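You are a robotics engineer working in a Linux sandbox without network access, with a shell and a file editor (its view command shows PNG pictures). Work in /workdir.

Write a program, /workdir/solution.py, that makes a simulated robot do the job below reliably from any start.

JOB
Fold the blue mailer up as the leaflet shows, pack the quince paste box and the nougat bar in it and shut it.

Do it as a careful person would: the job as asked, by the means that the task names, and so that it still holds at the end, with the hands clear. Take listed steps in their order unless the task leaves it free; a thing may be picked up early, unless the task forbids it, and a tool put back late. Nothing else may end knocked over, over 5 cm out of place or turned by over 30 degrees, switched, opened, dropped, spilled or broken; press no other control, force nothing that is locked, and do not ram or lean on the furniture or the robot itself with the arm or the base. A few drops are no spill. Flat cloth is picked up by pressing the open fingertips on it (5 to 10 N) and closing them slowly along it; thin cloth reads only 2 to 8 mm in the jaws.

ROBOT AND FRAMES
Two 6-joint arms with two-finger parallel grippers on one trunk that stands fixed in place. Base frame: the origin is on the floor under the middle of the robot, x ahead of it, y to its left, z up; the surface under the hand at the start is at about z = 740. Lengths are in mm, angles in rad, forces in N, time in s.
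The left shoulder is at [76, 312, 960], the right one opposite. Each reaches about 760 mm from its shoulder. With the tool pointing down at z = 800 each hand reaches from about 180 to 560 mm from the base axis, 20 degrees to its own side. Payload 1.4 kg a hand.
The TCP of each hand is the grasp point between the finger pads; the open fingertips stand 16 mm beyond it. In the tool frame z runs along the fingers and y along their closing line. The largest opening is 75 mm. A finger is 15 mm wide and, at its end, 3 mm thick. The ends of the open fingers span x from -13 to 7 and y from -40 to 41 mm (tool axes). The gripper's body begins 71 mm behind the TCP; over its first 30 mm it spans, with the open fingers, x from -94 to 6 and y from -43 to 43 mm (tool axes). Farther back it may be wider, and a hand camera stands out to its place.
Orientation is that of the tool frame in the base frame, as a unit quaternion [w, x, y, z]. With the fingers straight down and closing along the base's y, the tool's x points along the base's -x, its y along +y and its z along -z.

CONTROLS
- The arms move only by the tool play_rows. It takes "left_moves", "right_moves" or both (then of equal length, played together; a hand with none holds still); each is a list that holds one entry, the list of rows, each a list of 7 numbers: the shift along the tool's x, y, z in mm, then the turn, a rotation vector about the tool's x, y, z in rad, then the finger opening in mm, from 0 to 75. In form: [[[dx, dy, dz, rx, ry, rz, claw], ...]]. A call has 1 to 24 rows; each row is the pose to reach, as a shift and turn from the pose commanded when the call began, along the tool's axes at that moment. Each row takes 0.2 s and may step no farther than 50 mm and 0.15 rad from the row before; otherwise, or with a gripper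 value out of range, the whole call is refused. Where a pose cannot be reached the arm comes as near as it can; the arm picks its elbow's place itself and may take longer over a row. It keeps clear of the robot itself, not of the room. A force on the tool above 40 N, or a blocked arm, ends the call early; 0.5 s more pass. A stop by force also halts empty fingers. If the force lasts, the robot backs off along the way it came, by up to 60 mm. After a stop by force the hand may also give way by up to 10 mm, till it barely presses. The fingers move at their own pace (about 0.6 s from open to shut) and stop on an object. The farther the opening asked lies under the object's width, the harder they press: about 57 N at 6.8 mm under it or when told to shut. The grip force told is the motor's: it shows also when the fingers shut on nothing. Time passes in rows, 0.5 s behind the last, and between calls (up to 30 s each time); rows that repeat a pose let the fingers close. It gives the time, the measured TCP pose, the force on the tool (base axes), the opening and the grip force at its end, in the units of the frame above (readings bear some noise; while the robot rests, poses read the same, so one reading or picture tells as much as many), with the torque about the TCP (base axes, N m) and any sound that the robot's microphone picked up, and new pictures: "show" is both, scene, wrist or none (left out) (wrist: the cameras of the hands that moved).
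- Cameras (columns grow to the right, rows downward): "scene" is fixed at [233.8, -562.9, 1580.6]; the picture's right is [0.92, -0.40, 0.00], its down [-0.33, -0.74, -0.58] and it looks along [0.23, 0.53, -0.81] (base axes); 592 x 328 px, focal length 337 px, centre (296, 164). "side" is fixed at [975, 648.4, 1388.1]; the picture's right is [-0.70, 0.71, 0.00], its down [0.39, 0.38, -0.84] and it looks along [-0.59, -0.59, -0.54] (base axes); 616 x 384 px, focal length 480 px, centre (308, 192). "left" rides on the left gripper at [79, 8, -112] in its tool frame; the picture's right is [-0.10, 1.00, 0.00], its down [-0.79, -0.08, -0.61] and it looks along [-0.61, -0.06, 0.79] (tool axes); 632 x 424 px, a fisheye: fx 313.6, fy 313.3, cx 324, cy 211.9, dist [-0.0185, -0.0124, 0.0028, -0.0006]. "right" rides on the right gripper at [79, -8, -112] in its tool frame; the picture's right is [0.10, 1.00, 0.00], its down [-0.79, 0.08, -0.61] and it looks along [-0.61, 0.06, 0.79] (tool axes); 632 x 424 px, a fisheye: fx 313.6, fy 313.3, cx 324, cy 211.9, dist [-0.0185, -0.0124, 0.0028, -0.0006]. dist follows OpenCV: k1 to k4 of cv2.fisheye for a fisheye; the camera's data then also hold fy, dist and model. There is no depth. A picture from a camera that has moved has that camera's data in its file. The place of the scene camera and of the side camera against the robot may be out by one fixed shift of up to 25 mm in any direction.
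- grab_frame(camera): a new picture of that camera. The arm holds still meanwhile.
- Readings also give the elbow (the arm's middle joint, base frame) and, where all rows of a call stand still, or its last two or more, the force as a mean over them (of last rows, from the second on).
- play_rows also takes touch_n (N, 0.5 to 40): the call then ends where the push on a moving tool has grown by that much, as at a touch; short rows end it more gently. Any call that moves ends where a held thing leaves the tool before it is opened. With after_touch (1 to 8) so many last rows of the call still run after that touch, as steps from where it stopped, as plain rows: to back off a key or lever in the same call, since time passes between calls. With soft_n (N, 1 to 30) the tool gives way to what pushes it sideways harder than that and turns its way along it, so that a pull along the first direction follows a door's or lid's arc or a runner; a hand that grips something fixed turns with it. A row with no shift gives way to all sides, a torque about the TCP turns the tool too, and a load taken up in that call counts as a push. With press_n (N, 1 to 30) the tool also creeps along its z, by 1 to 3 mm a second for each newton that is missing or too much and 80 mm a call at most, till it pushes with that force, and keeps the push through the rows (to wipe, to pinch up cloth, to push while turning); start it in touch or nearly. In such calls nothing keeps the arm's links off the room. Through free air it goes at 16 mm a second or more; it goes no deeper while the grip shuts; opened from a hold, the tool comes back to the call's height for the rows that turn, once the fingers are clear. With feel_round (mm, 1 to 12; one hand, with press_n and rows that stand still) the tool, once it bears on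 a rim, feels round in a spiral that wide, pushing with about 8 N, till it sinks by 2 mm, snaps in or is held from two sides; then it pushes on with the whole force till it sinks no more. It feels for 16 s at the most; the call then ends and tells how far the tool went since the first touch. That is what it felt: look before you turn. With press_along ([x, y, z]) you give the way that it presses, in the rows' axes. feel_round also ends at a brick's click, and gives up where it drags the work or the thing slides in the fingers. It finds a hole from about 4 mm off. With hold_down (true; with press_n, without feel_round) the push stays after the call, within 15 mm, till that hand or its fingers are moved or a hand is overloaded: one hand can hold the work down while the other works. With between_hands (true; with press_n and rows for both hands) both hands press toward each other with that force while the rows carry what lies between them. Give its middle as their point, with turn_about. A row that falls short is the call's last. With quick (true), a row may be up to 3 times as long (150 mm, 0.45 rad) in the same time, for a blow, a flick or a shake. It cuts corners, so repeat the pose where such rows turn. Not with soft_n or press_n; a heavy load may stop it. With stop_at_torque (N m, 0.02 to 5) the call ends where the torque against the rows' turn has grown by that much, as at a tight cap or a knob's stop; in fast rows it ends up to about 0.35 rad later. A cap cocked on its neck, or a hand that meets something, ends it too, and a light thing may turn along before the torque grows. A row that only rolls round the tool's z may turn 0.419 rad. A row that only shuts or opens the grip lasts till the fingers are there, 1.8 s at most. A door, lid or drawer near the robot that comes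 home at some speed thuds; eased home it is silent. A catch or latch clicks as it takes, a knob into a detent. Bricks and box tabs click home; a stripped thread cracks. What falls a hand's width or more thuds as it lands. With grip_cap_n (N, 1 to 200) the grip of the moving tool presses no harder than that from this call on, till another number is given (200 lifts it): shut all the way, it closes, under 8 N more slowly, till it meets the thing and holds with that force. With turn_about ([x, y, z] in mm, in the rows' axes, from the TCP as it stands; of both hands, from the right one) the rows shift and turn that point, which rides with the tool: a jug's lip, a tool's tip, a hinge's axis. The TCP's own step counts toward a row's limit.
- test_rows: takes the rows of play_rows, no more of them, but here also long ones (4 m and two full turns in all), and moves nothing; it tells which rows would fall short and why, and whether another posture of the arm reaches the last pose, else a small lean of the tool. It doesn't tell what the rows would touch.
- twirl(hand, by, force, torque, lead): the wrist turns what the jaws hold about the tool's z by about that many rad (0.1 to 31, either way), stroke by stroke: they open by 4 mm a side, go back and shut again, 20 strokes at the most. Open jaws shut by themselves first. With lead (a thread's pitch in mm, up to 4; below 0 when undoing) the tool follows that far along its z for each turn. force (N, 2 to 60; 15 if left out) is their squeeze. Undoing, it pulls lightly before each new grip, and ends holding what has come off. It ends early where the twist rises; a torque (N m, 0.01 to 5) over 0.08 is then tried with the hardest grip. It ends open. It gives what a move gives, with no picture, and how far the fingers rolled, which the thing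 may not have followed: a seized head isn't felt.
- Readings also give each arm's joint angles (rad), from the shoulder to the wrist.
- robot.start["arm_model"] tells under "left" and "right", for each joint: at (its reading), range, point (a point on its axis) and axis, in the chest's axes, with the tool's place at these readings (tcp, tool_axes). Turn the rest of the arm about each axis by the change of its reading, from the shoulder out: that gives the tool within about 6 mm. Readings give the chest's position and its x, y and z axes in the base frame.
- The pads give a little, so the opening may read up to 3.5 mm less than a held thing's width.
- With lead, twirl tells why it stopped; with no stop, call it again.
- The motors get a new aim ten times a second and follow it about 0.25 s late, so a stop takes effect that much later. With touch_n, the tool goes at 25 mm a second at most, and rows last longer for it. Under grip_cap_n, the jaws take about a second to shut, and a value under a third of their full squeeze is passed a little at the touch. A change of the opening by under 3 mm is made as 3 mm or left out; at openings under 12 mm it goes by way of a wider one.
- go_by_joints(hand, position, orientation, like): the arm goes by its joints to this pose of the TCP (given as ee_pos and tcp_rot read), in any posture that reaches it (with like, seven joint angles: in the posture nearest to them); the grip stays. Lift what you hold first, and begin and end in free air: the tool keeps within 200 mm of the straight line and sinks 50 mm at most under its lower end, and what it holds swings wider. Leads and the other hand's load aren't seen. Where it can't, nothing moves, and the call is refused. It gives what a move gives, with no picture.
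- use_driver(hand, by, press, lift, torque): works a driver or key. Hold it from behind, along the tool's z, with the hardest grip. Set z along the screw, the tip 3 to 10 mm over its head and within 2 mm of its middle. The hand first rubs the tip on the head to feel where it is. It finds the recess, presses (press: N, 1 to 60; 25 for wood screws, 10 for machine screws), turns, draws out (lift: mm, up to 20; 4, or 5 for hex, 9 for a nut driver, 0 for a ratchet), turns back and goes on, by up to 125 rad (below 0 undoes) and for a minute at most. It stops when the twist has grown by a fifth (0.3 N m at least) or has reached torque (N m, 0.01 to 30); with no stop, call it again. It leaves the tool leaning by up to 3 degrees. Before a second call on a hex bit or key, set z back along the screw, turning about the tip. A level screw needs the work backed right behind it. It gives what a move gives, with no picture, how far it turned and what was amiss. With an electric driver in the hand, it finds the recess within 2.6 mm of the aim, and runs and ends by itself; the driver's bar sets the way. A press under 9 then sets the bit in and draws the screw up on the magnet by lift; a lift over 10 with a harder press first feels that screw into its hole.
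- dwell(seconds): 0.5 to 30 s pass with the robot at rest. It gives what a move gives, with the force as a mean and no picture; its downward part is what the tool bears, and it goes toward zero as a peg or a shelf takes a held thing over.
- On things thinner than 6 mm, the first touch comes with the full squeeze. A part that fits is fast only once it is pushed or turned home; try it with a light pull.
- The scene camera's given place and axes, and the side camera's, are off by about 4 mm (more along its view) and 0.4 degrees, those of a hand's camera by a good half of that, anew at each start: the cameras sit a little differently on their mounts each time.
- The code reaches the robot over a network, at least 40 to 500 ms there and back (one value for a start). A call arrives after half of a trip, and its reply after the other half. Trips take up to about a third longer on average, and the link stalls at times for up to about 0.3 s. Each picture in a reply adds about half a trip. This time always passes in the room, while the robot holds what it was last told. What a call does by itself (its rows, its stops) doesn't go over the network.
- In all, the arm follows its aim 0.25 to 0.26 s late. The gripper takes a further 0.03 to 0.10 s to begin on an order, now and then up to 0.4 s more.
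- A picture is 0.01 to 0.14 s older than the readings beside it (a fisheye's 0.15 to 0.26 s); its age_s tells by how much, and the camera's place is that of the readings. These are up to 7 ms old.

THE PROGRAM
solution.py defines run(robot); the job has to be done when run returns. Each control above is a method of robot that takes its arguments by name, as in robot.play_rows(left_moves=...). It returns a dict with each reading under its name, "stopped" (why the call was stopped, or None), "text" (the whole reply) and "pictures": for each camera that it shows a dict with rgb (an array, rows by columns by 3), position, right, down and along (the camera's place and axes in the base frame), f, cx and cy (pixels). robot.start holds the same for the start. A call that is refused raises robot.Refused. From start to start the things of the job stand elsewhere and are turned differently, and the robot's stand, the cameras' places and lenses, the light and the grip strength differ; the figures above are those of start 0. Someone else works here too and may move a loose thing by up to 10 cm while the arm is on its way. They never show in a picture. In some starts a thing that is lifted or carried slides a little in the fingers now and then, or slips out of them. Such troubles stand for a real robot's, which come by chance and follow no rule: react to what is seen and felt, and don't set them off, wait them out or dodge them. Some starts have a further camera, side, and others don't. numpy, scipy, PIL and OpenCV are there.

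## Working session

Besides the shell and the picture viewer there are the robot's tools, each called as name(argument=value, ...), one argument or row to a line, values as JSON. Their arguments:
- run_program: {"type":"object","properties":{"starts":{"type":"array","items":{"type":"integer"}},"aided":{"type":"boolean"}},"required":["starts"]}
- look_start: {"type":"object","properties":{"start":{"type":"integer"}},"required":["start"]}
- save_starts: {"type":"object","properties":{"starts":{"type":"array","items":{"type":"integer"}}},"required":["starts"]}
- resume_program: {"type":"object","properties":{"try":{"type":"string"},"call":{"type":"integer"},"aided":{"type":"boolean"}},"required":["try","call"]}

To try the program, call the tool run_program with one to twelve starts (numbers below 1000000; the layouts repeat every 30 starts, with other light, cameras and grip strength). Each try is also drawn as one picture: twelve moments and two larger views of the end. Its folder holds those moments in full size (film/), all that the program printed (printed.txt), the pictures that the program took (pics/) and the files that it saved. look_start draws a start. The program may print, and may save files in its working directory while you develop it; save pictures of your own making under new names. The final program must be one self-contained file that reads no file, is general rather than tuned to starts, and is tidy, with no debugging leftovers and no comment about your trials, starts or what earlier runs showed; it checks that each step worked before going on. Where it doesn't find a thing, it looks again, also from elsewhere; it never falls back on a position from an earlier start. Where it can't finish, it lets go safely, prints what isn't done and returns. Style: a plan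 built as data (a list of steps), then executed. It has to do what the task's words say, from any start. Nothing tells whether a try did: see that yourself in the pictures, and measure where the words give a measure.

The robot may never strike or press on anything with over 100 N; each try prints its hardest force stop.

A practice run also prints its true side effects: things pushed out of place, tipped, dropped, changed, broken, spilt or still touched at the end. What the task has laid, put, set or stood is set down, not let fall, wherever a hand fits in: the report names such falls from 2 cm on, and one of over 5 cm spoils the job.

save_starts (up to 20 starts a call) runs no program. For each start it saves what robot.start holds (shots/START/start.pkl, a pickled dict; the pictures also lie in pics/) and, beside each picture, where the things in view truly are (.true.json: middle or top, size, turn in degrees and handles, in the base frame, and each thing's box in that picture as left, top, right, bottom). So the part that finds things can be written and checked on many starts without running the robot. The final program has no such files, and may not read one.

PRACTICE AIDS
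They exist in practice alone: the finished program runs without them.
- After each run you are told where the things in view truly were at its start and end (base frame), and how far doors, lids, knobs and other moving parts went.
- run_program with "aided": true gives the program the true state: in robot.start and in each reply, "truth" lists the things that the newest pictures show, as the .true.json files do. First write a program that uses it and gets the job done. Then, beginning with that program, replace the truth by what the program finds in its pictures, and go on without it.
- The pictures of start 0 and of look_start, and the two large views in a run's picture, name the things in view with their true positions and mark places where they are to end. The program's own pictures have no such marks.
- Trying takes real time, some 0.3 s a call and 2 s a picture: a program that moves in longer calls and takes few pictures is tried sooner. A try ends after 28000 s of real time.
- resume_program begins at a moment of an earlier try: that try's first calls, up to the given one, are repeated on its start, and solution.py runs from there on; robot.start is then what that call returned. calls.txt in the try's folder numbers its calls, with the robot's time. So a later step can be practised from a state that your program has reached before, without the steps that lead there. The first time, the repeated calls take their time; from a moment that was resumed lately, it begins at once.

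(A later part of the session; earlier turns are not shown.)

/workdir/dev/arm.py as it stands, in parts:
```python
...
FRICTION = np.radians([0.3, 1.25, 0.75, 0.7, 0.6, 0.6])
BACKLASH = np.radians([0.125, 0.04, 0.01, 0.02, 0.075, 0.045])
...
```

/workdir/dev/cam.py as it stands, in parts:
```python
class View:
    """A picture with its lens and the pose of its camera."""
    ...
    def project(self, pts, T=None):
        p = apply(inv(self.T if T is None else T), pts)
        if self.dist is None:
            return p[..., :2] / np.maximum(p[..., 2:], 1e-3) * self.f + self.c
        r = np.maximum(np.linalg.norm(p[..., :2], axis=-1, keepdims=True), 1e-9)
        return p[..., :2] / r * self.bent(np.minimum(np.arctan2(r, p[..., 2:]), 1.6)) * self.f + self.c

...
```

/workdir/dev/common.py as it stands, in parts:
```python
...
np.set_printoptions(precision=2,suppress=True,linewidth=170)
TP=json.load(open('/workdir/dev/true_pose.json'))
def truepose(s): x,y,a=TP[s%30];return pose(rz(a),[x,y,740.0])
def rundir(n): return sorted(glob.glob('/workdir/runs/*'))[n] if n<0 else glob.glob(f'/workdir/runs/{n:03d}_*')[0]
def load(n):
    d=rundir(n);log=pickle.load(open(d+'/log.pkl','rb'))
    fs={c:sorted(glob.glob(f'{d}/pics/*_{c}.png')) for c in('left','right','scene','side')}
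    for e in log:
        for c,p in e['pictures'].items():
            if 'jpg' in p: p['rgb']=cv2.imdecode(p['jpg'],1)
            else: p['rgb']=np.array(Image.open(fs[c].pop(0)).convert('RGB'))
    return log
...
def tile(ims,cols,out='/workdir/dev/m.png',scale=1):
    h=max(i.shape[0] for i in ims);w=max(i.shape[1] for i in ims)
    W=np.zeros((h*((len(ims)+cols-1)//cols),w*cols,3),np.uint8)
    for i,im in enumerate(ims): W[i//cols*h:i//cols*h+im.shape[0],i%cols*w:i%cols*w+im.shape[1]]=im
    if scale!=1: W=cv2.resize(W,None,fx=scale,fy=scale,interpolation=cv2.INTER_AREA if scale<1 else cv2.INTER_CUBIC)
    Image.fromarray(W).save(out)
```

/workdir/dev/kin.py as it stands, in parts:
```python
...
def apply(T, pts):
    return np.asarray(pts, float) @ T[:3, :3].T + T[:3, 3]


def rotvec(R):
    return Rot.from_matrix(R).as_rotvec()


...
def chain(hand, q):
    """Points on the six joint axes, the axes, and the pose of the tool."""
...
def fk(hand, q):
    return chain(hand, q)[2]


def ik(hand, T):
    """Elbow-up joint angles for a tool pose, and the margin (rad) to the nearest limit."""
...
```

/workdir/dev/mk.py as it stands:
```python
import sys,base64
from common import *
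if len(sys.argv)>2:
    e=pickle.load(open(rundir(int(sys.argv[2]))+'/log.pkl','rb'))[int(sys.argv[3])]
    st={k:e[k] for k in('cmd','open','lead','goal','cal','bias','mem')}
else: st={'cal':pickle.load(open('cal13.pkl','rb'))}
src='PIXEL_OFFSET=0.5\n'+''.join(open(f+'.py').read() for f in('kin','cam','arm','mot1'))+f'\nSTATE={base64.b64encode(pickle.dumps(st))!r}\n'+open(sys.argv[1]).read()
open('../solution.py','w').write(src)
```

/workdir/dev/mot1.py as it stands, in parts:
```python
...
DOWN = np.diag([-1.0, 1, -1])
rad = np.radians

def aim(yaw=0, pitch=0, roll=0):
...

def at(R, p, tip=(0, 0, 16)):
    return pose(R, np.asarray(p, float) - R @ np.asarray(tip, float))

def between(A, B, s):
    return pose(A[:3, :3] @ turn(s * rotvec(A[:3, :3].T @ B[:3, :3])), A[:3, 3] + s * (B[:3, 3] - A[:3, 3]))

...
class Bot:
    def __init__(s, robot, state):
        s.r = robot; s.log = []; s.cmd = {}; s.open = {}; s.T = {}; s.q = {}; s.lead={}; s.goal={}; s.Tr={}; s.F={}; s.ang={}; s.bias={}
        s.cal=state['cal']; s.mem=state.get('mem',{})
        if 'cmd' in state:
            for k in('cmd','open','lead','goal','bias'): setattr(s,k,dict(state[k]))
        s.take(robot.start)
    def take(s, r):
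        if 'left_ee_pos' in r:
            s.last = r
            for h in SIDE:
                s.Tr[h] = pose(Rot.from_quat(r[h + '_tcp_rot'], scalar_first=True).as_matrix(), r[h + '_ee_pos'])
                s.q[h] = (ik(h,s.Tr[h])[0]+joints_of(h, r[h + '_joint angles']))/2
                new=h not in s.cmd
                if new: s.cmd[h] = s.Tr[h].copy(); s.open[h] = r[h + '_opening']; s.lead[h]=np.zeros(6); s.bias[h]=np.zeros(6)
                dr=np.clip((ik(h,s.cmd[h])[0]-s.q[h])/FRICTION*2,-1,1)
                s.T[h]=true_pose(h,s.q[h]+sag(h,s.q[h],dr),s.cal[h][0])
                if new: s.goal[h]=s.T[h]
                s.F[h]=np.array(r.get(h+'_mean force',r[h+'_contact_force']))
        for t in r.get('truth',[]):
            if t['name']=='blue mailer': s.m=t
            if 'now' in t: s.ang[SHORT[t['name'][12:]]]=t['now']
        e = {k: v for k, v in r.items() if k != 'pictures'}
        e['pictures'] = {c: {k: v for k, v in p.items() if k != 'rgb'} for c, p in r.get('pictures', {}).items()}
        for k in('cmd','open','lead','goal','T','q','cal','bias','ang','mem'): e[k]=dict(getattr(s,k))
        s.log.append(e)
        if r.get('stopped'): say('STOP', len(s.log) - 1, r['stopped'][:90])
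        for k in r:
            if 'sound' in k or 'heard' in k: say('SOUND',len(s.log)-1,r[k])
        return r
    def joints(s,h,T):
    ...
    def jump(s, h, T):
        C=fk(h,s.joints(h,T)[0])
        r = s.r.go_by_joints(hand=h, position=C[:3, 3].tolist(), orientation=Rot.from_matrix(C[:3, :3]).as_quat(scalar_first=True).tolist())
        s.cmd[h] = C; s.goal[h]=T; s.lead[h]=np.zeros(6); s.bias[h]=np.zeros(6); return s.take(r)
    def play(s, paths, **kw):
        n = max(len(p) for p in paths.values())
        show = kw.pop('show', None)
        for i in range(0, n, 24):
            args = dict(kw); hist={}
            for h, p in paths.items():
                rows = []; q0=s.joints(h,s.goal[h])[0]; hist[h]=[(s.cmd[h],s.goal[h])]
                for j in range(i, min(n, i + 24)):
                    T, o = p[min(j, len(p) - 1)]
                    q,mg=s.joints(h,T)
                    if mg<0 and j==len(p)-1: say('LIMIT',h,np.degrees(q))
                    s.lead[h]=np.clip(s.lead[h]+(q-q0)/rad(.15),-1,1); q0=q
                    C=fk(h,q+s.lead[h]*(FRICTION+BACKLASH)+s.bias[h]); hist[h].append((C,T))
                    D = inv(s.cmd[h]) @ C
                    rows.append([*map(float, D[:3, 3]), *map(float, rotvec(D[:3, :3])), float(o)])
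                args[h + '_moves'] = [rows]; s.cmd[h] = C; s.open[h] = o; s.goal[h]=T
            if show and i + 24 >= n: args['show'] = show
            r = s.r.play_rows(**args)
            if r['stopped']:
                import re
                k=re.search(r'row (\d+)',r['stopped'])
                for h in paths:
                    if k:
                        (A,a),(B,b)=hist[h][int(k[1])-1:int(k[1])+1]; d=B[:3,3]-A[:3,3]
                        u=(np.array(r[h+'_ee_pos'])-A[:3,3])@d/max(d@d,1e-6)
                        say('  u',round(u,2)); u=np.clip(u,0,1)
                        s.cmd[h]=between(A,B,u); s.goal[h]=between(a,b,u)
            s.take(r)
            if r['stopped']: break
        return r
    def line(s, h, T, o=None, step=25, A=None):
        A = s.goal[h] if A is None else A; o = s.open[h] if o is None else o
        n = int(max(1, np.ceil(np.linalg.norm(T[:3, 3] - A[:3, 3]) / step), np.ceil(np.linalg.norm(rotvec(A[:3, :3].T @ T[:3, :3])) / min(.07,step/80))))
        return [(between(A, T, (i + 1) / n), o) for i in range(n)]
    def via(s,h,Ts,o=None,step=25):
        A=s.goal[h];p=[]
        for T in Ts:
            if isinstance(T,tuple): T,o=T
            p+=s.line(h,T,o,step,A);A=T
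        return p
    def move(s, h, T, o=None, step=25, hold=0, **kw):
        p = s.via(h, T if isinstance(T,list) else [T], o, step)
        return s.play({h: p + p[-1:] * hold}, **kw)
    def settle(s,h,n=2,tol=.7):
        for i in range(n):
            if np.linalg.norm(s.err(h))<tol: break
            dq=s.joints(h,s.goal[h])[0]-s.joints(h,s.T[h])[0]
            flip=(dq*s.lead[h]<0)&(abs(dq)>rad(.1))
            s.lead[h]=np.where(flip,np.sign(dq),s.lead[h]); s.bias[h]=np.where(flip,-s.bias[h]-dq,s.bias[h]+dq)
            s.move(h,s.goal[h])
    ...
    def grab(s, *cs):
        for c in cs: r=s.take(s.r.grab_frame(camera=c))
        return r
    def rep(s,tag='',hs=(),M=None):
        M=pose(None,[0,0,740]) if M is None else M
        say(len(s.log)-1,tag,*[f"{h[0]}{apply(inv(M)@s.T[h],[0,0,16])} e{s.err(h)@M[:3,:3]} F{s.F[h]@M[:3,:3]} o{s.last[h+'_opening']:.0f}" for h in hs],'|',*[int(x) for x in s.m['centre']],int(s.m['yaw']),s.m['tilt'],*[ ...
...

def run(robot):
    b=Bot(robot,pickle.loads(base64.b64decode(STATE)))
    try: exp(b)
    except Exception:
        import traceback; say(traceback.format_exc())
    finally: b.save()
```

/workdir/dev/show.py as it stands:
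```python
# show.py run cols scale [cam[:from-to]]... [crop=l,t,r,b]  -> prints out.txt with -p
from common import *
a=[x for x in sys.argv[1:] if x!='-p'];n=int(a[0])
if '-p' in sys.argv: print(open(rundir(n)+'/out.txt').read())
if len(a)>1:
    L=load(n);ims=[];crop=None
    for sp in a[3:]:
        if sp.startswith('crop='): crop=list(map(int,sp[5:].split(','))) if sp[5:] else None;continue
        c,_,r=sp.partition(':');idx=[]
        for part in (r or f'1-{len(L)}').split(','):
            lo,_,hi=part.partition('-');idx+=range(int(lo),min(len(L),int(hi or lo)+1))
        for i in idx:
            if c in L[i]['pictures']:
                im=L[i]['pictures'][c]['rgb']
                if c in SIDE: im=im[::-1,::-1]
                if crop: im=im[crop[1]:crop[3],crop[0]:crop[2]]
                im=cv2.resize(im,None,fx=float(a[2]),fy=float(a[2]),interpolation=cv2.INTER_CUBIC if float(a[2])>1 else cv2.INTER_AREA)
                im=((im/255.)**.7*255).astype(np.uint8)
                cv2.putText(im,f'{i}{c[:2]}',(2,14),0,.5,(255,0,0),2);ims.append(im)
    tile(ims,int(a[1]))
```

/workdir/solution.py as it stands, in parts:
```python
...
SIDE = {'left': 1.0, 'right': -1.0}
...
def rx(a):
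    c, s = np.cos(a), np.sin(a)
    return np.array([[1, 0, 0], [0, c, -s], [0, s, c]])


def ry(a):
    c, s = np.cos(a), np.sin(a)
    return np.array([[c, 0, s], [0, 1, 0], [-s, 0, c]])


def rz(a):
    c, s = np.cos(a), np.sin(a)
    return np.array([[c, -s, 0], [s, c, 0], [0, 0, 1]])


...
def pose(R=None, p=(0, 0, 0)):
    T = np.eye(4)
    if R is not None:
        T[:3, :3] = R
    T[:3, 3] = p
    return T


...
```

View /workdir/dev/m.png

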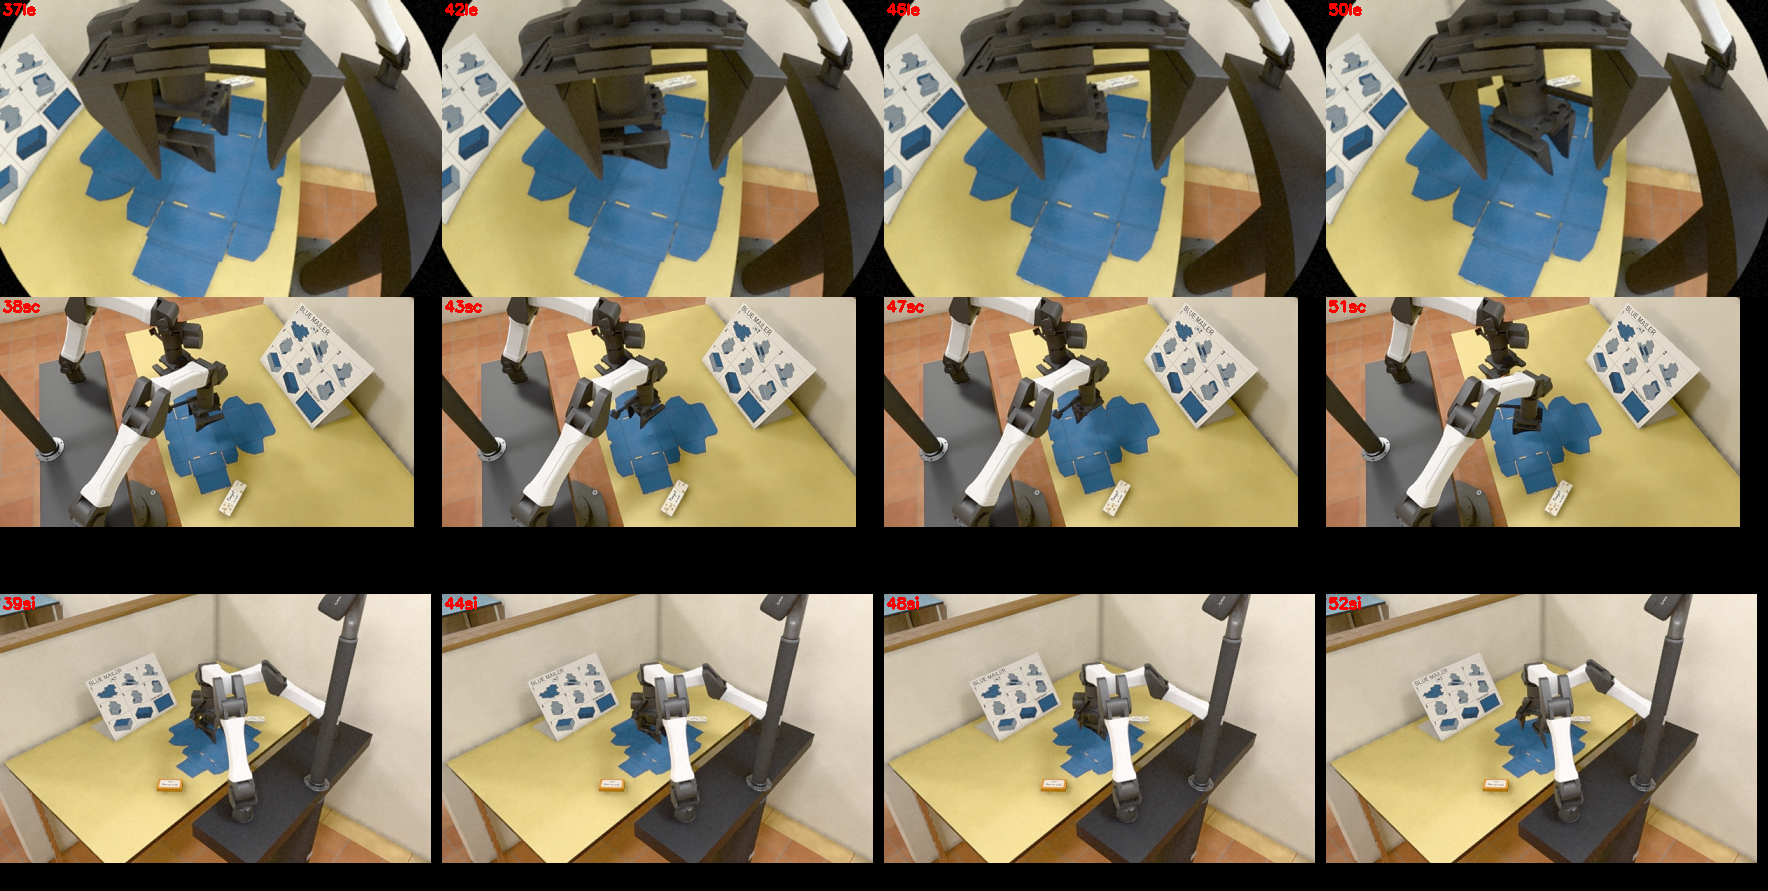

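```bash
cd /workdir/dev; python3 - <<'E'
from common import *
L=load(6)
std=set(L[3])
for i in (36,40,41,45,49):
    e=L[i];print(i,{k:v for k,v in e.items() if k not in std},np.degrees(e['q']['right']),np.degrees(ik('right',e['cmd']['right'])[0]),e['T']['left'][:3,3],e['T']['right'][:3,3],e['text'][:e['text'].find('t: ')])
# finger outline: project view 6 of run 5 on the finger plane
L5=load(5);ims=[]
for e,y in((L5[6],40),(L[37],40),(L[46],3)):
    v=View(e['pictures']['left'],e['T']['left']@e['cal']['left'][1])
    X,Z=np.meshgrid(np.arange(-130,40,1/3),np.arange(-170,30,1/3))
    uv=v.project(apply(e['T']['right'],np.stack([X,X*0+y,Z],-1))).astype(np.float32)
    im=cv2.remap(v.rgb,uv[...,0],uv[...,1],cv2.INTER_CUBIC);im=((im/255.)**.5*255).astype(np.uint8)
    for x in range(-120,40,20):
        for z in range(-160,30,20): cv2.circle(im,((x+130)*3,(z+170)*3),2 if x or z else 4,(255,0,0),-1)
    ims.append(im)
for e,x in((L5[10],0),(L[50],0)):
    v=View(e['pictures']['left'],e['T']['left']@e['cal']['left'][1])
    Y,Z=np.meshgrid(np.arange(-85,85,1/3),np.arange(-170,30,1/3))
    uv=v.project(apply(e['T']['right'],np.stack([Y*0+x,Y,Z],-1))).astype(np.float32)
    im=cv2.remap(v.rgb,uv[...,0],uv[...,1],cv2.INTER_CUBIC);im=((im/255.)**.5*255).astype(np.uint8)
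    ims.append(im)
e=L[50];v=View(e['pictures']['left'],e['cal']['left'][1])
uv=v.project(np.stack([Y*0+6,Y,Z],-1)).astype(np.float32);im=cv2.remap(v.rgb,uv[...,0],uv[...,1],cv2.INTER_CUBIC);ims.append(((im/255.)**.5*255).astype(np.uint8))
for im in ims[3:]:
    for x in range(-80,85,20):
        for z in range(-160,30,20): cv2.circle(im,((x+85)*3,(z+170)*3),2 if x or z else 4,(255,0,0),-1)
tile(ims,3)
E
```

```text
36 {} [33.27 64.88 42.35 75.83 89.71 37.4 ] [33.6  65.67 42.7  76.   89.2  38.17] [397.17 110.64 948.75] [431.32 -19.18 816.91] 
40 {'right hand out of reach, approached as far as the arm can': 'row 7 (row 7: the arm would meet the other arm; short by 1.0 mm and 0.105 rad)'} [34.88 68.13 35.9  79.33 89.6  18.25] [ 40.59  59.45  51.09  71.25  89.24 -46.12] [397.17 110.64 948.75] [430.14 -19.76 816.62] 
41 {} [34.87 68.11 35.96 79.3  89.55 18.18] [ 40.59  59.45  51.09  71.25  89.24 -46.12] [397.17 110.64 948.75] [430.1  -19.78 816.52] 
45 {} [34.86 68.13 35.94 79.24 89.55 18.01] [ 40.59  59.45  51.09  71.25  89.24 -46.12] [397.17 110.64 948.75] [430.38 -19.78 816.43] 
49 {} [31.81 61.53 56.55 68.97 87.57 60.1 ] [36.42 69.04 35.97 79.3  89.21 -3.15] [397.37 110.52 948.99] [412.61 -22.99 787.88] 
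```

View /workdir/dev/m.png

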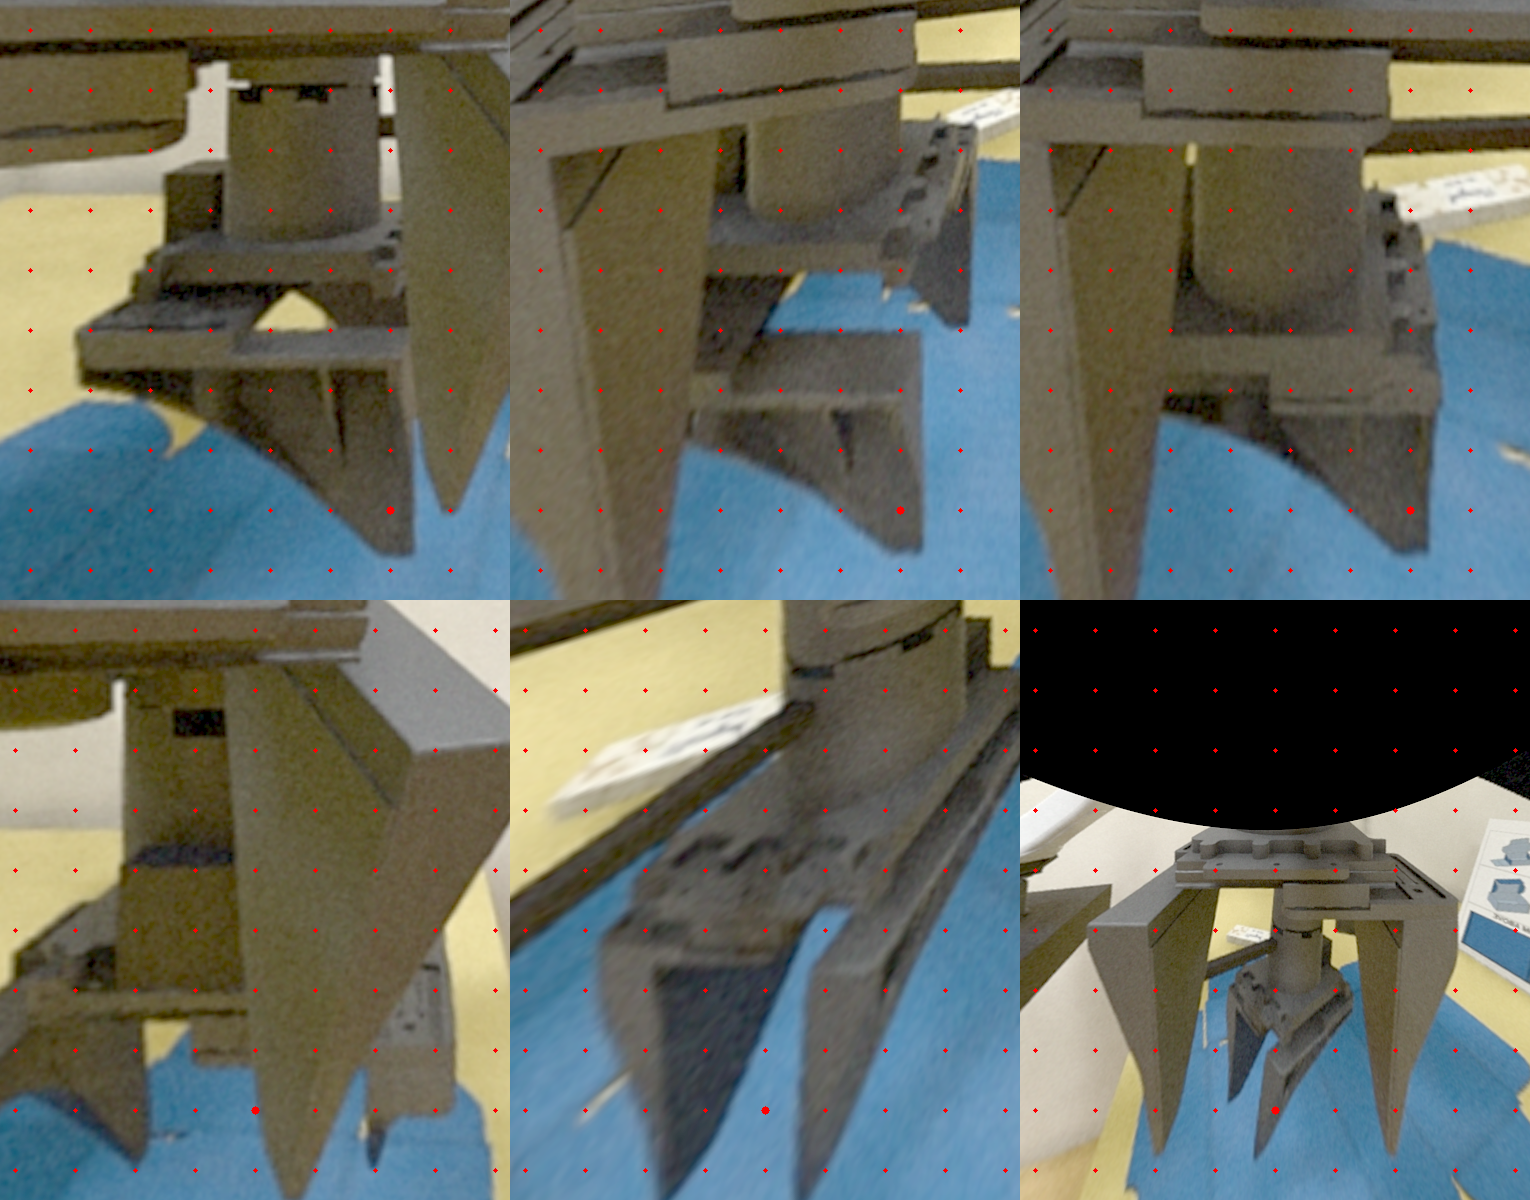

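```bash
cd /workdir/dev
python3 - <<'E'
s=open('mot1.py').read()
s=s.replace("""        for k in r:
            if 'sound' in k""","""        for k in r:
            if 'out of reach' in k: raise RuntimeError(f'{len(s.log)-1} {k[:5]} {r[k]}')
            if 'sound' in k""")
s=s.replace("def at(R,","""def ori(M, head, pitch=0, lean=0):
    '''head: body side in M; pitch: hand leans back toward its camera; lean>0: hand leans to the right of head'''
    return M[:3,:3] @ rz(rad(head)) @ rx(rad(lean)) @ ry(-rad(pitch)) @ DOWN

def at(R,""")
s=s.replace("def run(robot):","""M13=pose(rz(%r),[%r,%r,740.])
def run(robot):"""%tuple(__import__('json').load(open('true_pose.json'))[13][i] for i in(2,0,1)))
open('mot1.py','w').write(s)
E
sed -i 's/^FRICTION = .*/FRICTION = np.radians([0.33, 1.25, 0.8, 0.72, 0.6, 0.58])/' arm.py
cat > e4.py <<'E'
def exp(b):
    M=M13;P=lambda *p:apply(M,p);C=(6,0,15.5)
    RL=ori(M,0,35);RR=ori(M,180,25,10)
    b.jump('left',at(RL,P(-70,20,80),C))
    b.jump('right',at(RR,P(50,-135,80),C))
    b.move('left',[at(RL,P(-70,20,10),C),at(RL,P(-70,20,-10),C)],0,step=10)
    b.move('right',at(RR,P(50,-135,-1),C),0,step=10,hold=2);b.rep('down',SIDE,M)
    b.move('right',at(RR,P(50,-114,-1),C),0,step=3,hold=1,show='both');b.rep('in',SIDE,M)
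    for a in(10,20,35,50,70,90):
        b.move('right',at(RR,P(50,-62-52*np.cos(rad(a)),52*np.sin(rad(a))),C),step=4,show='wrist');b.rep(f'a{a}',['right'],M)
    b.grab('scene','left')
    b.move('right',at(RR,P(50,-130,52),C),step=10,show='both');b.rep(f'off',['right'],M)
    b.take(b.r.dwell(seconds=10));b.grab('scene');b.rep('10s')
E
python3 mk.py e4.py
```

```text
(no output)
```

run_program(
  starts=[13],
  aided=true,
)

```text
start 13: the program ran to its end; ended at 33 s after 16 calls; force stops 0; side effects: pk box is still touched; picture: runs/007_start13/film.png
truly, at the start (base frame, mm): blue mailer middle [440.0, -37.0, 741.0], turned -93.0 degrees; quince paste box middle [431.0, 290.0, 749.0], turned 40.0 degrees; blue mailer inside top [444.0, -37.0, 743.0], turned -93.0 degrees; nougat bar middle [467.0, -312.0, 748.0], turned 39.0 degrees; blue mailer left front ear middle [357.0, 89.0, 741.0], turned to -0.0 degrees (shut 90.0, open 0.0); blue mailer left wall top middle [449.0, 128.0, 741.0], turned to 0.0 degrees (shut 90.0, open 0.0); blue mailer left outer wall middle [447.0, 93.0, 741.0], turned to -0.0 degrees (shut 90.0, open 0.0); blue mailer left inner wall middle [451.0, 162.0, 741.0], turned to 0.0 degrees (shut 90.0, open 0.0); blue mailer front wall middle [350.0, -32.0, 741.0], turned to 0.0 degrees (shut 90.0, open 0.0); blue mailer left back ear middle [535.0, 79.0, 741.0], turned to 0.0 degrees (shut 90.0, open 0.0); blue mailer right front ear middle [344.0, -153.0, 741.0], turned to -0.0 degrees (shut 90.0, open 0.0); blue mailer back wall middle [530.0, -42.0, 741.0], turned to -0.0 degrees (shut 90.0, open 0.0); blue mailer right outer wall middle [433.0, -167.0, 741.0], turned to -0.0 degrees (shut 90.0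, open 0.0); blue mailer left lid wing middle [626.0, 63.0, 741.0], turned to 0.0 degrees (shut 90.0, open 0.0); blue mailer right inner wall middle [429.0, -236.0, 741.0], turned to 0.0 degrees (shut 90.0, open 0.0); blue mailer right wall top middle [431.0, -201.0, 741.0], turned to 0.0 degrees (shut 90.0, open 0.0)
truly, at the end (base frame, mm): blue mailer middle [442.0, -40.0, 741.0], turned -93.0 degrees; quince paste box middle [431.0, 290.0, 749.0], turned 40.0 degrees; blue mailer inside top [446.0, -40.0, 743.0], turned -93.0 degrees; nougat bar middle [467.0, -312.0, 748.0], turned 39.0 degrees; blue mailer left outer wall middle [449.0, 90.0, 742.0], turned to 0.0 degrees (shut 90.0, open 0.0); blue mailer left back ear middle [538.0, 76.0, 742.0], turned to 0.0 degrees (shut 90.0, open 0.0); blue mailer front wall middle [352.0, -35.0, 742.0], turned to 0.0 degrees (shut 90.0, open 0.0); blue mailer left wall top middle [451.0, 125.0, 742.0], turned to -0.0 degrees (shut 90.0, open 0.0); blue mailer right front ear middle [346.0, -156.0, 742.0], turned to 0.0 degrees (shut 90.0, open 0.0); blue mailer back wall middle [533.0, -45.0, 741.0], turned to -0.0 degrees (shut 90.0, open 0.0); blue mailer left front ear middle [360.0, 86.0, 742.0], turned to 0.0 degrees (shut 90.0, open 0.0); blue mailer left inner wall middle [453.0, 159.0, 742.0], turned to -0.0 degrees (shut 90.0, open 0.0); blue mailer right outer wall middle [435.0, -170.0, 741.0], turned to -0.0 degrees (shut 90.0, open 0.0); blue mailer left lid wing middle [628.0, 60.0, 742.0], turned to 0.0 degrees (shut 90.0, open 0.0); blue mailer lid middle [621.0, -50.0, 741.0], turned to 0.0 degrees (shut 90.0, open 0.0); blue mailer right wall top middle [433.0, -205.0, 741.0], turned to 0.0 degrees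 (shut 90.0, open 0.0)
truly, parts that move: blue mailer left front ear turns from 90 (shut) to 0 (open) degrees: -0 at the start, -0 to -0 on the way, 0 at the end; blue mailer left wall top turns from 90 (shut) to 0 (open) degrees: 0 at the start, 0 to 0 on the way, -0 at the end; blue mailer left outer wall turns from 90 (shut) to 0 (open) degrees: -0 at the start, -0 to -0 on the way, 0 at the end; blue mailer left inner wall turns from 90 (shut) to 0 (open) degrees: 0 at the start, 0 to 0 on the way, -0 at the end; blue mailer front wall turns from 90 (shut) to 0 (open) degrees: 0 at the start, 0 to 0 on the way, 0 at the end; blue mailer left back ear turns from 90 (shut) to 0 (open) degrees: 0 at the start, 0 to 0 on the way, 0 at the end; blue mailer right front ear turns from 90 (shut) to 0 (open) degrees: -0 at the start, -0 to -0 on the way, 0 at the end; blue mailer back wall turns from 90 (shut) to 0 (open) degrees: -0 at the start, -0 to -0 on the way, -0 at the end
```

```bash
cd /workdir/dev; python3 show.py -1 4 0.6 right left scene -p
```

```text
4 down l[-61.7  17.9   5.5] e[ 3.  -2.1 12.4] F[-1.7 -1.6  6.7] o0 r[  48.  -139.5    3.4] e[ 3.7 -4.9  2.4] F[ 2.6  0.5 10.3] o0 | 442 -39 741 -93 0
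5 in l[-61.7  18.1   5.5] e[ 3.1 -1.9 12.5] F[-2.3 -1.7  7.1] o0 r[  47.7 -138.1    3.1] e[  3.4 -24.4   2.1] F[ 2.  -3.4  4. ] o0 | 442 -40 741 -93 0
6 a10 r[  42.5 -117.8   11.4] e[-1.9 -4.9  0.4] F[-0.   0.3 -1.9] o0 | 442 -40 741 -93 0
7 a20 r[  41.1 -113.7   20.2] e[-3.2 -3.2  0.4] F[-0.9 -0.3 -1. ] o0 | 442 -40 741 -93 0
8 a35 r[  40.7 -106.6   32. ] e[-3.7 -2.3  0.2] F[ 0.5 -0.1 -0.9] o0 | 442 -40 741 -93 0
9 a50 r[ 41.6 -98.3  40.4] e[-2.7 -3.2 -1.5] F[-0.7  0.3 -1.7] o0 | 442 -40 741 -93 0
10 a70 r[ 40.9 -81.5  50.3] e[-3.5 -2.1 -0.6] F[ 0.3 -1.8  0.7] o0 | 442 -40 741 -93 0
11 a90 r[ 41.9 -63.7  54.1] e[-2.4 -2.1  0.1] F[ 1.1 -2.2 -0.9] o0 | 442 -40 741 -93 0
14 off r[  47.4 -131.2   52.7] e[ 3.1 -1.6 -1.4] F[-1.2  1.7 -0.5] o0 | 442 -40 741 -93 0
16 10s | 442 -40 741 -93 0
```

View /workdir/dev/m.png

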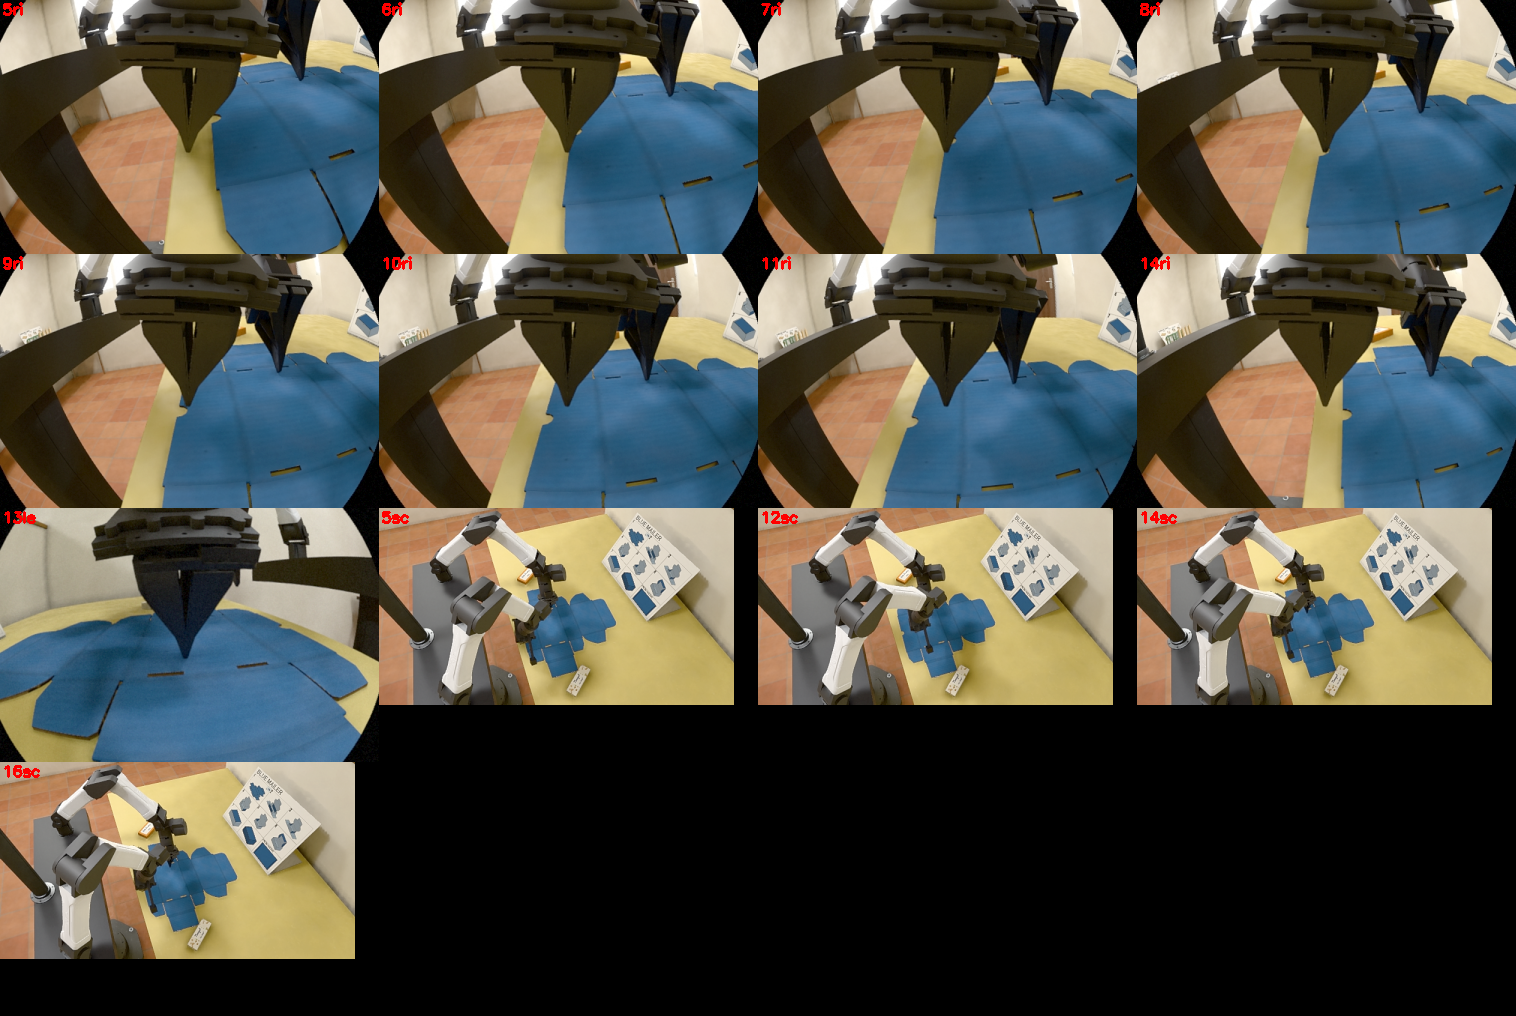

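```bash
cd /workdir/dev; python3 - <<'E'
from common import *
for n,rng,hs in((5,range(27,42),['right']),(7,range(4,12),['right']),(7,[4],['left']),(6,[8,12,15,20,24,26],['left'])):
    L=pickle.load(open(rundir(n)+'/log.pkl','rb'))
    for i in rng:
        e=L[i]
        for h in hs:
            if h+'_ee_pos' not in e: continue
            q=e['q'][h];P,A,T=chain(h,q);F=np.array(e.get(h+'_mean force',e[h+'_contact_force']));M=np.array(e[h+'_ft_torque'])
            tau=-(np.cross(A,T[:3,3]-P)/1000@F+A@M);dq=ik(h,e['cmd'][h])[0]-q
            print(n,i,tau,np.degrees(dq),(tau/dq).round(0))
E
```

```text
5 27 [ 0.05  0.21  0.01 -0.11 -0.02  0.01] [ 0.02  1.27  0.05 -0.32  0.3  -0.45] [138.   9.  17.  20.  -4.  -1.]
5 28 [ 0.03  0.7   0.26 -0.17 -0.03  0.02] [ 0.01  1.43  0.17 -0.55  0.31 -0.42] [136.  28.  85.  18.  -6.  -2.]
5 29 [ 0.12  1.    0.37 -0.25 -0.07 -0.02] [ 0.01  1.88  0.27 -1.06  0.31 -0.42] [590.  30.  78.  14. -14.   2.]
5 30 [-0.06  1.82  0.8  -0.35 -0.   -0.02] [ 0.01  2.31  0.38 -1.61  0.31 -0.43] [-392.   45.  122.   12.   -1.    3.]
5 31 [-0.16  2.34  0.89 -0.57 -0.   -0.01] [ 0.01  2.78  0.45 -2.14  0.31 -0.43] [-948.   48.  115.   15.   -1.    1.]
5 32 [-0.19  3.35  1.37 -0.71  0.   -0.01] [-0.05  3.4   0.54 -2.84  0.25 -0.43] [202.  57. 146.  14.   1.   1.]
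5 33 [-0.27  4.44  1.71 -0.99  0.01 -0.04] [-0.06  4.17  0.64 -3.71  0.26 -0.44] [249.  61. 154.  15.   2.   5.]
5 34 [ 0.33  0.28  0.19  0.06 -0.11  0.07] [ 0.38  0.61  1.41 -2.05 -0.53  0.48] [49. 26.  8. -2. 12.  9.]
5 35 [ 0.4   1.18  0.56  0.03 -0.16  0.04] [ 0.37  1.21  1.17 -1.33 -0.55  0.5 ] [62. 56. 27. -1. 17.  5.]
5 36 [ 0.28  1.19  0.36 -0.15 -0.02  0.01] [ 0.37  1.53  1.34 -1.75 -0.55  0.5 ] [44. 45. 15.  5.  2.  1.]
5 37 [ 0.44  2.89  1.32  0.06 -0.09  0.03] [ 0.37  1.87  1.34 -2.12 -0.55  0.5 ] [68. 89. 57. -2. 10.  4.]
5 38 [ 0.84  2.87  1.1  -0.15 -0.2   0.06] [ 0.37  2.21  1.41 -2.53 -0.55  0.49] [129.  74.  45.   3.  20.   7.]
5 39 [ 0.64  3.16  1.15 -0.22 -0.12  0.06] [ 0.37  2.55  1.46 -2.93 -0.55  0.49] [99. 71. 45.  4. 12.  7.]
5 40 [ 0.64  3.36  1.12 -0.34 -0.13  0.03] [ 0.37  3.02  1.53 -3.46 -0.55  0.49] [100.  64.  42.   6.  13.   4.]
5 41 [ 0.7   4.69  1.55 -0.49 -0.11 -0.  ] [ 0.36  3.58  1.63 -4.1  -0.55  0.46] [110.  75.  54.   7.  11.  -0.]
7 4 [ 0.64  2.8   1.1  -0.44  0.01 -0.03] [ 0.09  1.86  0.66 -2.31 -0.45  0.17] [390.  86.  95.  11.  -2. -10.]
7 5 [-0.28  0.35 -1.11 -1.09  0.29 -0.22] [-0.84  1.19 -1.   -3.63  1.72 -1.59] [19. 17. 64. 17. 10.  8.]
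7 6 [ 0.08 -0.58 -0.24  0.06 -0.13  0.  ] [-0.34 -1.52 -0.57 -0.07  0.62 -0.67] [-14.  22.  24. -53. -12.  -0.]
7 7 [-0.29 -0.29 -0.1   0.05  0.1  -0.02] [-0.44 -1.36 -0.81  0.69  0.48 -0.62] [39. 12.  7.  4. 12.  2.]
7 8 [ 0.13 -0.34 -0.28 -0.05 -0.07 -0.01] [-0.45 -1.57 -0.51  0.55  0.43 -0.65] [-17.  12.  32.  -6.  -9.   0.]
7 9 [-0.14 -0.43 -0.06  0.2   0.02  0.05] [-0.42 -0.81 -0.9   0.91  0.36 -0.79] [20. 31.  4. 13.  3. -3.]
7 10 [-0.29  0.02 -0.45 -0.37  0.17 -0.09] [-0.51  1.17 -1.03  1.21  0.18 -0.8 ] [ 33.   1.  25. -17.  53.   6.]
7 11 [-0.14 -0.7  -1.09 -0.58 -0.04 -0.11] [-0.43  1.28 -1.02  0.96  0.08 -0.84] [ 19. -31.  61. -34. -27.   7.]
7 4 [-0.31  2.6   0.87 -0.28 -0.2   0.1 ] [-0.06  2.9   0.82 -2.2  -0.24 -0.02] [ 289.   51.   60.    7.   48. -256.]
6 8 [ 0.04 -0.32 -0.5  -0.21  0.03 -0.01] [ 0.48  0.91 -0.86  0.56  0.74  0.49] [  5. -20.  33. -21.   2.  -1.]
6 12 [ 0.03 -0.24 -0.83 -0.51  0.03 -0.04] [ 0.38  1.24 -1.03  0.68  0.75  0.77] [  4. -11.  46. -43.   3.  -3.]
6 15 [ 0.01 -0.1  -0.49 -0.35  0.03 -0.02] [ 0.31  1.02 -0.85  0.62  0.61  0.61] [  2.  -5.  33. -33.   3.  -2.]
6 20 [ 0.02  0.49  0.63  0.21 -0.07  0.04] [-0.53 -1.34  0.95 -0.88 -0.87 -0.64] [ -2. -21.  38. -14.   5.  -4.]
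6 24 [-0.12  0.1   0.6   0.45  0.04  0.02] [-0.22 -1.73  1.01 -0.8  -0.64 -0.57] [ 31.  -3.  34. -32.  -3.  -2.]
6 26 [-0.36 -0.14  0.1   0.17  0.2  -0.09] [-0.26 -1.4   0.88 -0.9  -0.46 -0.39] [ 81.   6.   7. -11. -24.  12.]
```

```bash
cd /workdir/dev
python3 - <<'E'
s=open('mot1.py').read()
s=s.replace("T, o = p[min(j, len(p) - 1)]","T, o, F = p[min(j, len(p) - 1)]")
s=s.replace("C=fk(h,q+s.lead[h]*(FRICTION+BACKLASH)+s.bias[h])","P,A,N=chain(h,q); dq=np.cross(A,apply(N,[0,0,16])-P)@F/1000/KP; s.push[h]=F\n                    C=fk(h,q+dq+s.lead[h]*(FRICTION+BACKLASH)+s.bias[h])")
s=s.replace("s.ang={}; s.bias={}","s.ang={}; s.bias={}; s.push={h:np.zeros(3) for h in SIDE}")
s=s.replace("'goal','bias')","'goal','bias','push')").replace("'bias','ang'","'bias','push','ang'")
a=s.index("    def line(");b=s.index("    def settle(")
s=s[:a]+'''    def via(s,h,Ts,o=None,step=25,F=None):
        A=s.goal[h];p=[];F0=s.push[h];o = s.open[h] if o is None else o;F=np.zeros(3) if F is None else np.array(F,float)
        for T in Ts:
            m=1
            if isinstance(T,dict): o=T.get('o',o);F=np.array(T.get('F',F),float);m=T.get('n',1);step=T.get('step',step);T=T.get('T',A)
            n = int(max(m, np.ceil(np.linalg.norm(T[:3, 3] - A[:3, 3]) / step), np.ceil(np.linalg.norm(rotvec(A[:3, :3].T @ T[:3, :3])) / min(.07,step/60)+np.linalg.norm(F-F0)/2.5)))
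            p+=[(between(A, T, (i + 1) / n), o, F0+(F-F0)*(i+1)/n) for i in range(n)];A=T;F0=F
        return p
    def move(s, h, T, o=None, step=25, hold=0, F=None, **kw):
        p = s.via(h, T if isinstance(T,list) else [T], o, step, F)
        return s.play({h: p + p[-1:] * hold}, **kw)
    def M(s):
        a=rad(s.m['yaw']);c=np.array(s.m['centre']);num=a*60**2;den=60**2
        for t in s.log[-1]['truth']:
            k={'front wall':-90,'back wall':90,'lid':90,'tuck flap':90,'right outer wall':0,'right wall top':0,'right inner wall':0,'left outer wall':180,'left wall top':180,'left inner wall':180}.get(t['name'][12:])
            if k is not None:
                for p in(t['pivot'],t['centre']):
                    d=np.array(p)-c;w=d[0]**2+d[1]**2;e=(np.arctan2(d[1],d[0])-rad(k)-a+np.pi)%(2*np.pi)-np.pi
                    if abs(e)<.1: num+=w*(a+e);den+=w
        return pose(rz(num/den),[c[0],c[1],740])
'''+s[b:]
s=s.replace("rad = np.radians","rad = np.radians\nKP=np.array([80,80,80,10,10,10.])")
open('mot1.py','w').write(s)
E
sed -i "s/'bias','mem')/'bias','push','mem')/" mk.py
cat > e4.py <<'E'
def exp(b):
    M=M13;P=lambda *p:apply(M,p);V=lambda *p:M[:3,:3]@p;C=(6,0,15.5)
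    RL=ori(M,0,35);RR=ori(M,180,25,10)
    b.jump('left',at(RL,P(-70,20,80),C))
    b.jump('right',at(RR,P(50,-135,80),C))
    b.move('left',[at(RL,P(-70,20,10),C),dict(T=at(RL,P(-70,20,3),C),n=4),dict(F=(0,0,-12))],0,step=10)
    for pitch,lean,f in [(25,10,3),(0,10,3),(0,35,3),(25,35,3),(10,50,3),(10,25,1.5)]:
        M=b.M();RR=ori(M,180,pitch,-lean);C=(6,0,15.5);z=3*np.sin(rad(lean))+.5
        b.move('right',[at(RR,P(50,-140,20),C),dict(T=at(RR,P(50,-131,5),C),step=5),dict(T=at(RR,P(50,-129,z-1),C),step=2)],0,hold=2);b.rep(f'== {pitch} {lean} {f}',['right'],M)
        b.move('right',dict(T=at(RR,P(50,-124,z),C),n=5,F=V(0,f,-.5)),hold=2);b.rep('in',['right'],M)
        for a in(3,8,20):
            b.move('right',at(RR,P(50,-59-65*np.cos(rad(a)),z+65*np.sin(rad(a))),C),step=1.5,F=V(0,f,0),**({'show':'wrist'} if a==20 else {}));b.rep(f'a{a}',['right'],M)
        b.move('right',at(RR,P(50,-140,22),C),step=5);b.rep(f'off')
E
python3 mk.py e4.py
```

```text
(no output)
```

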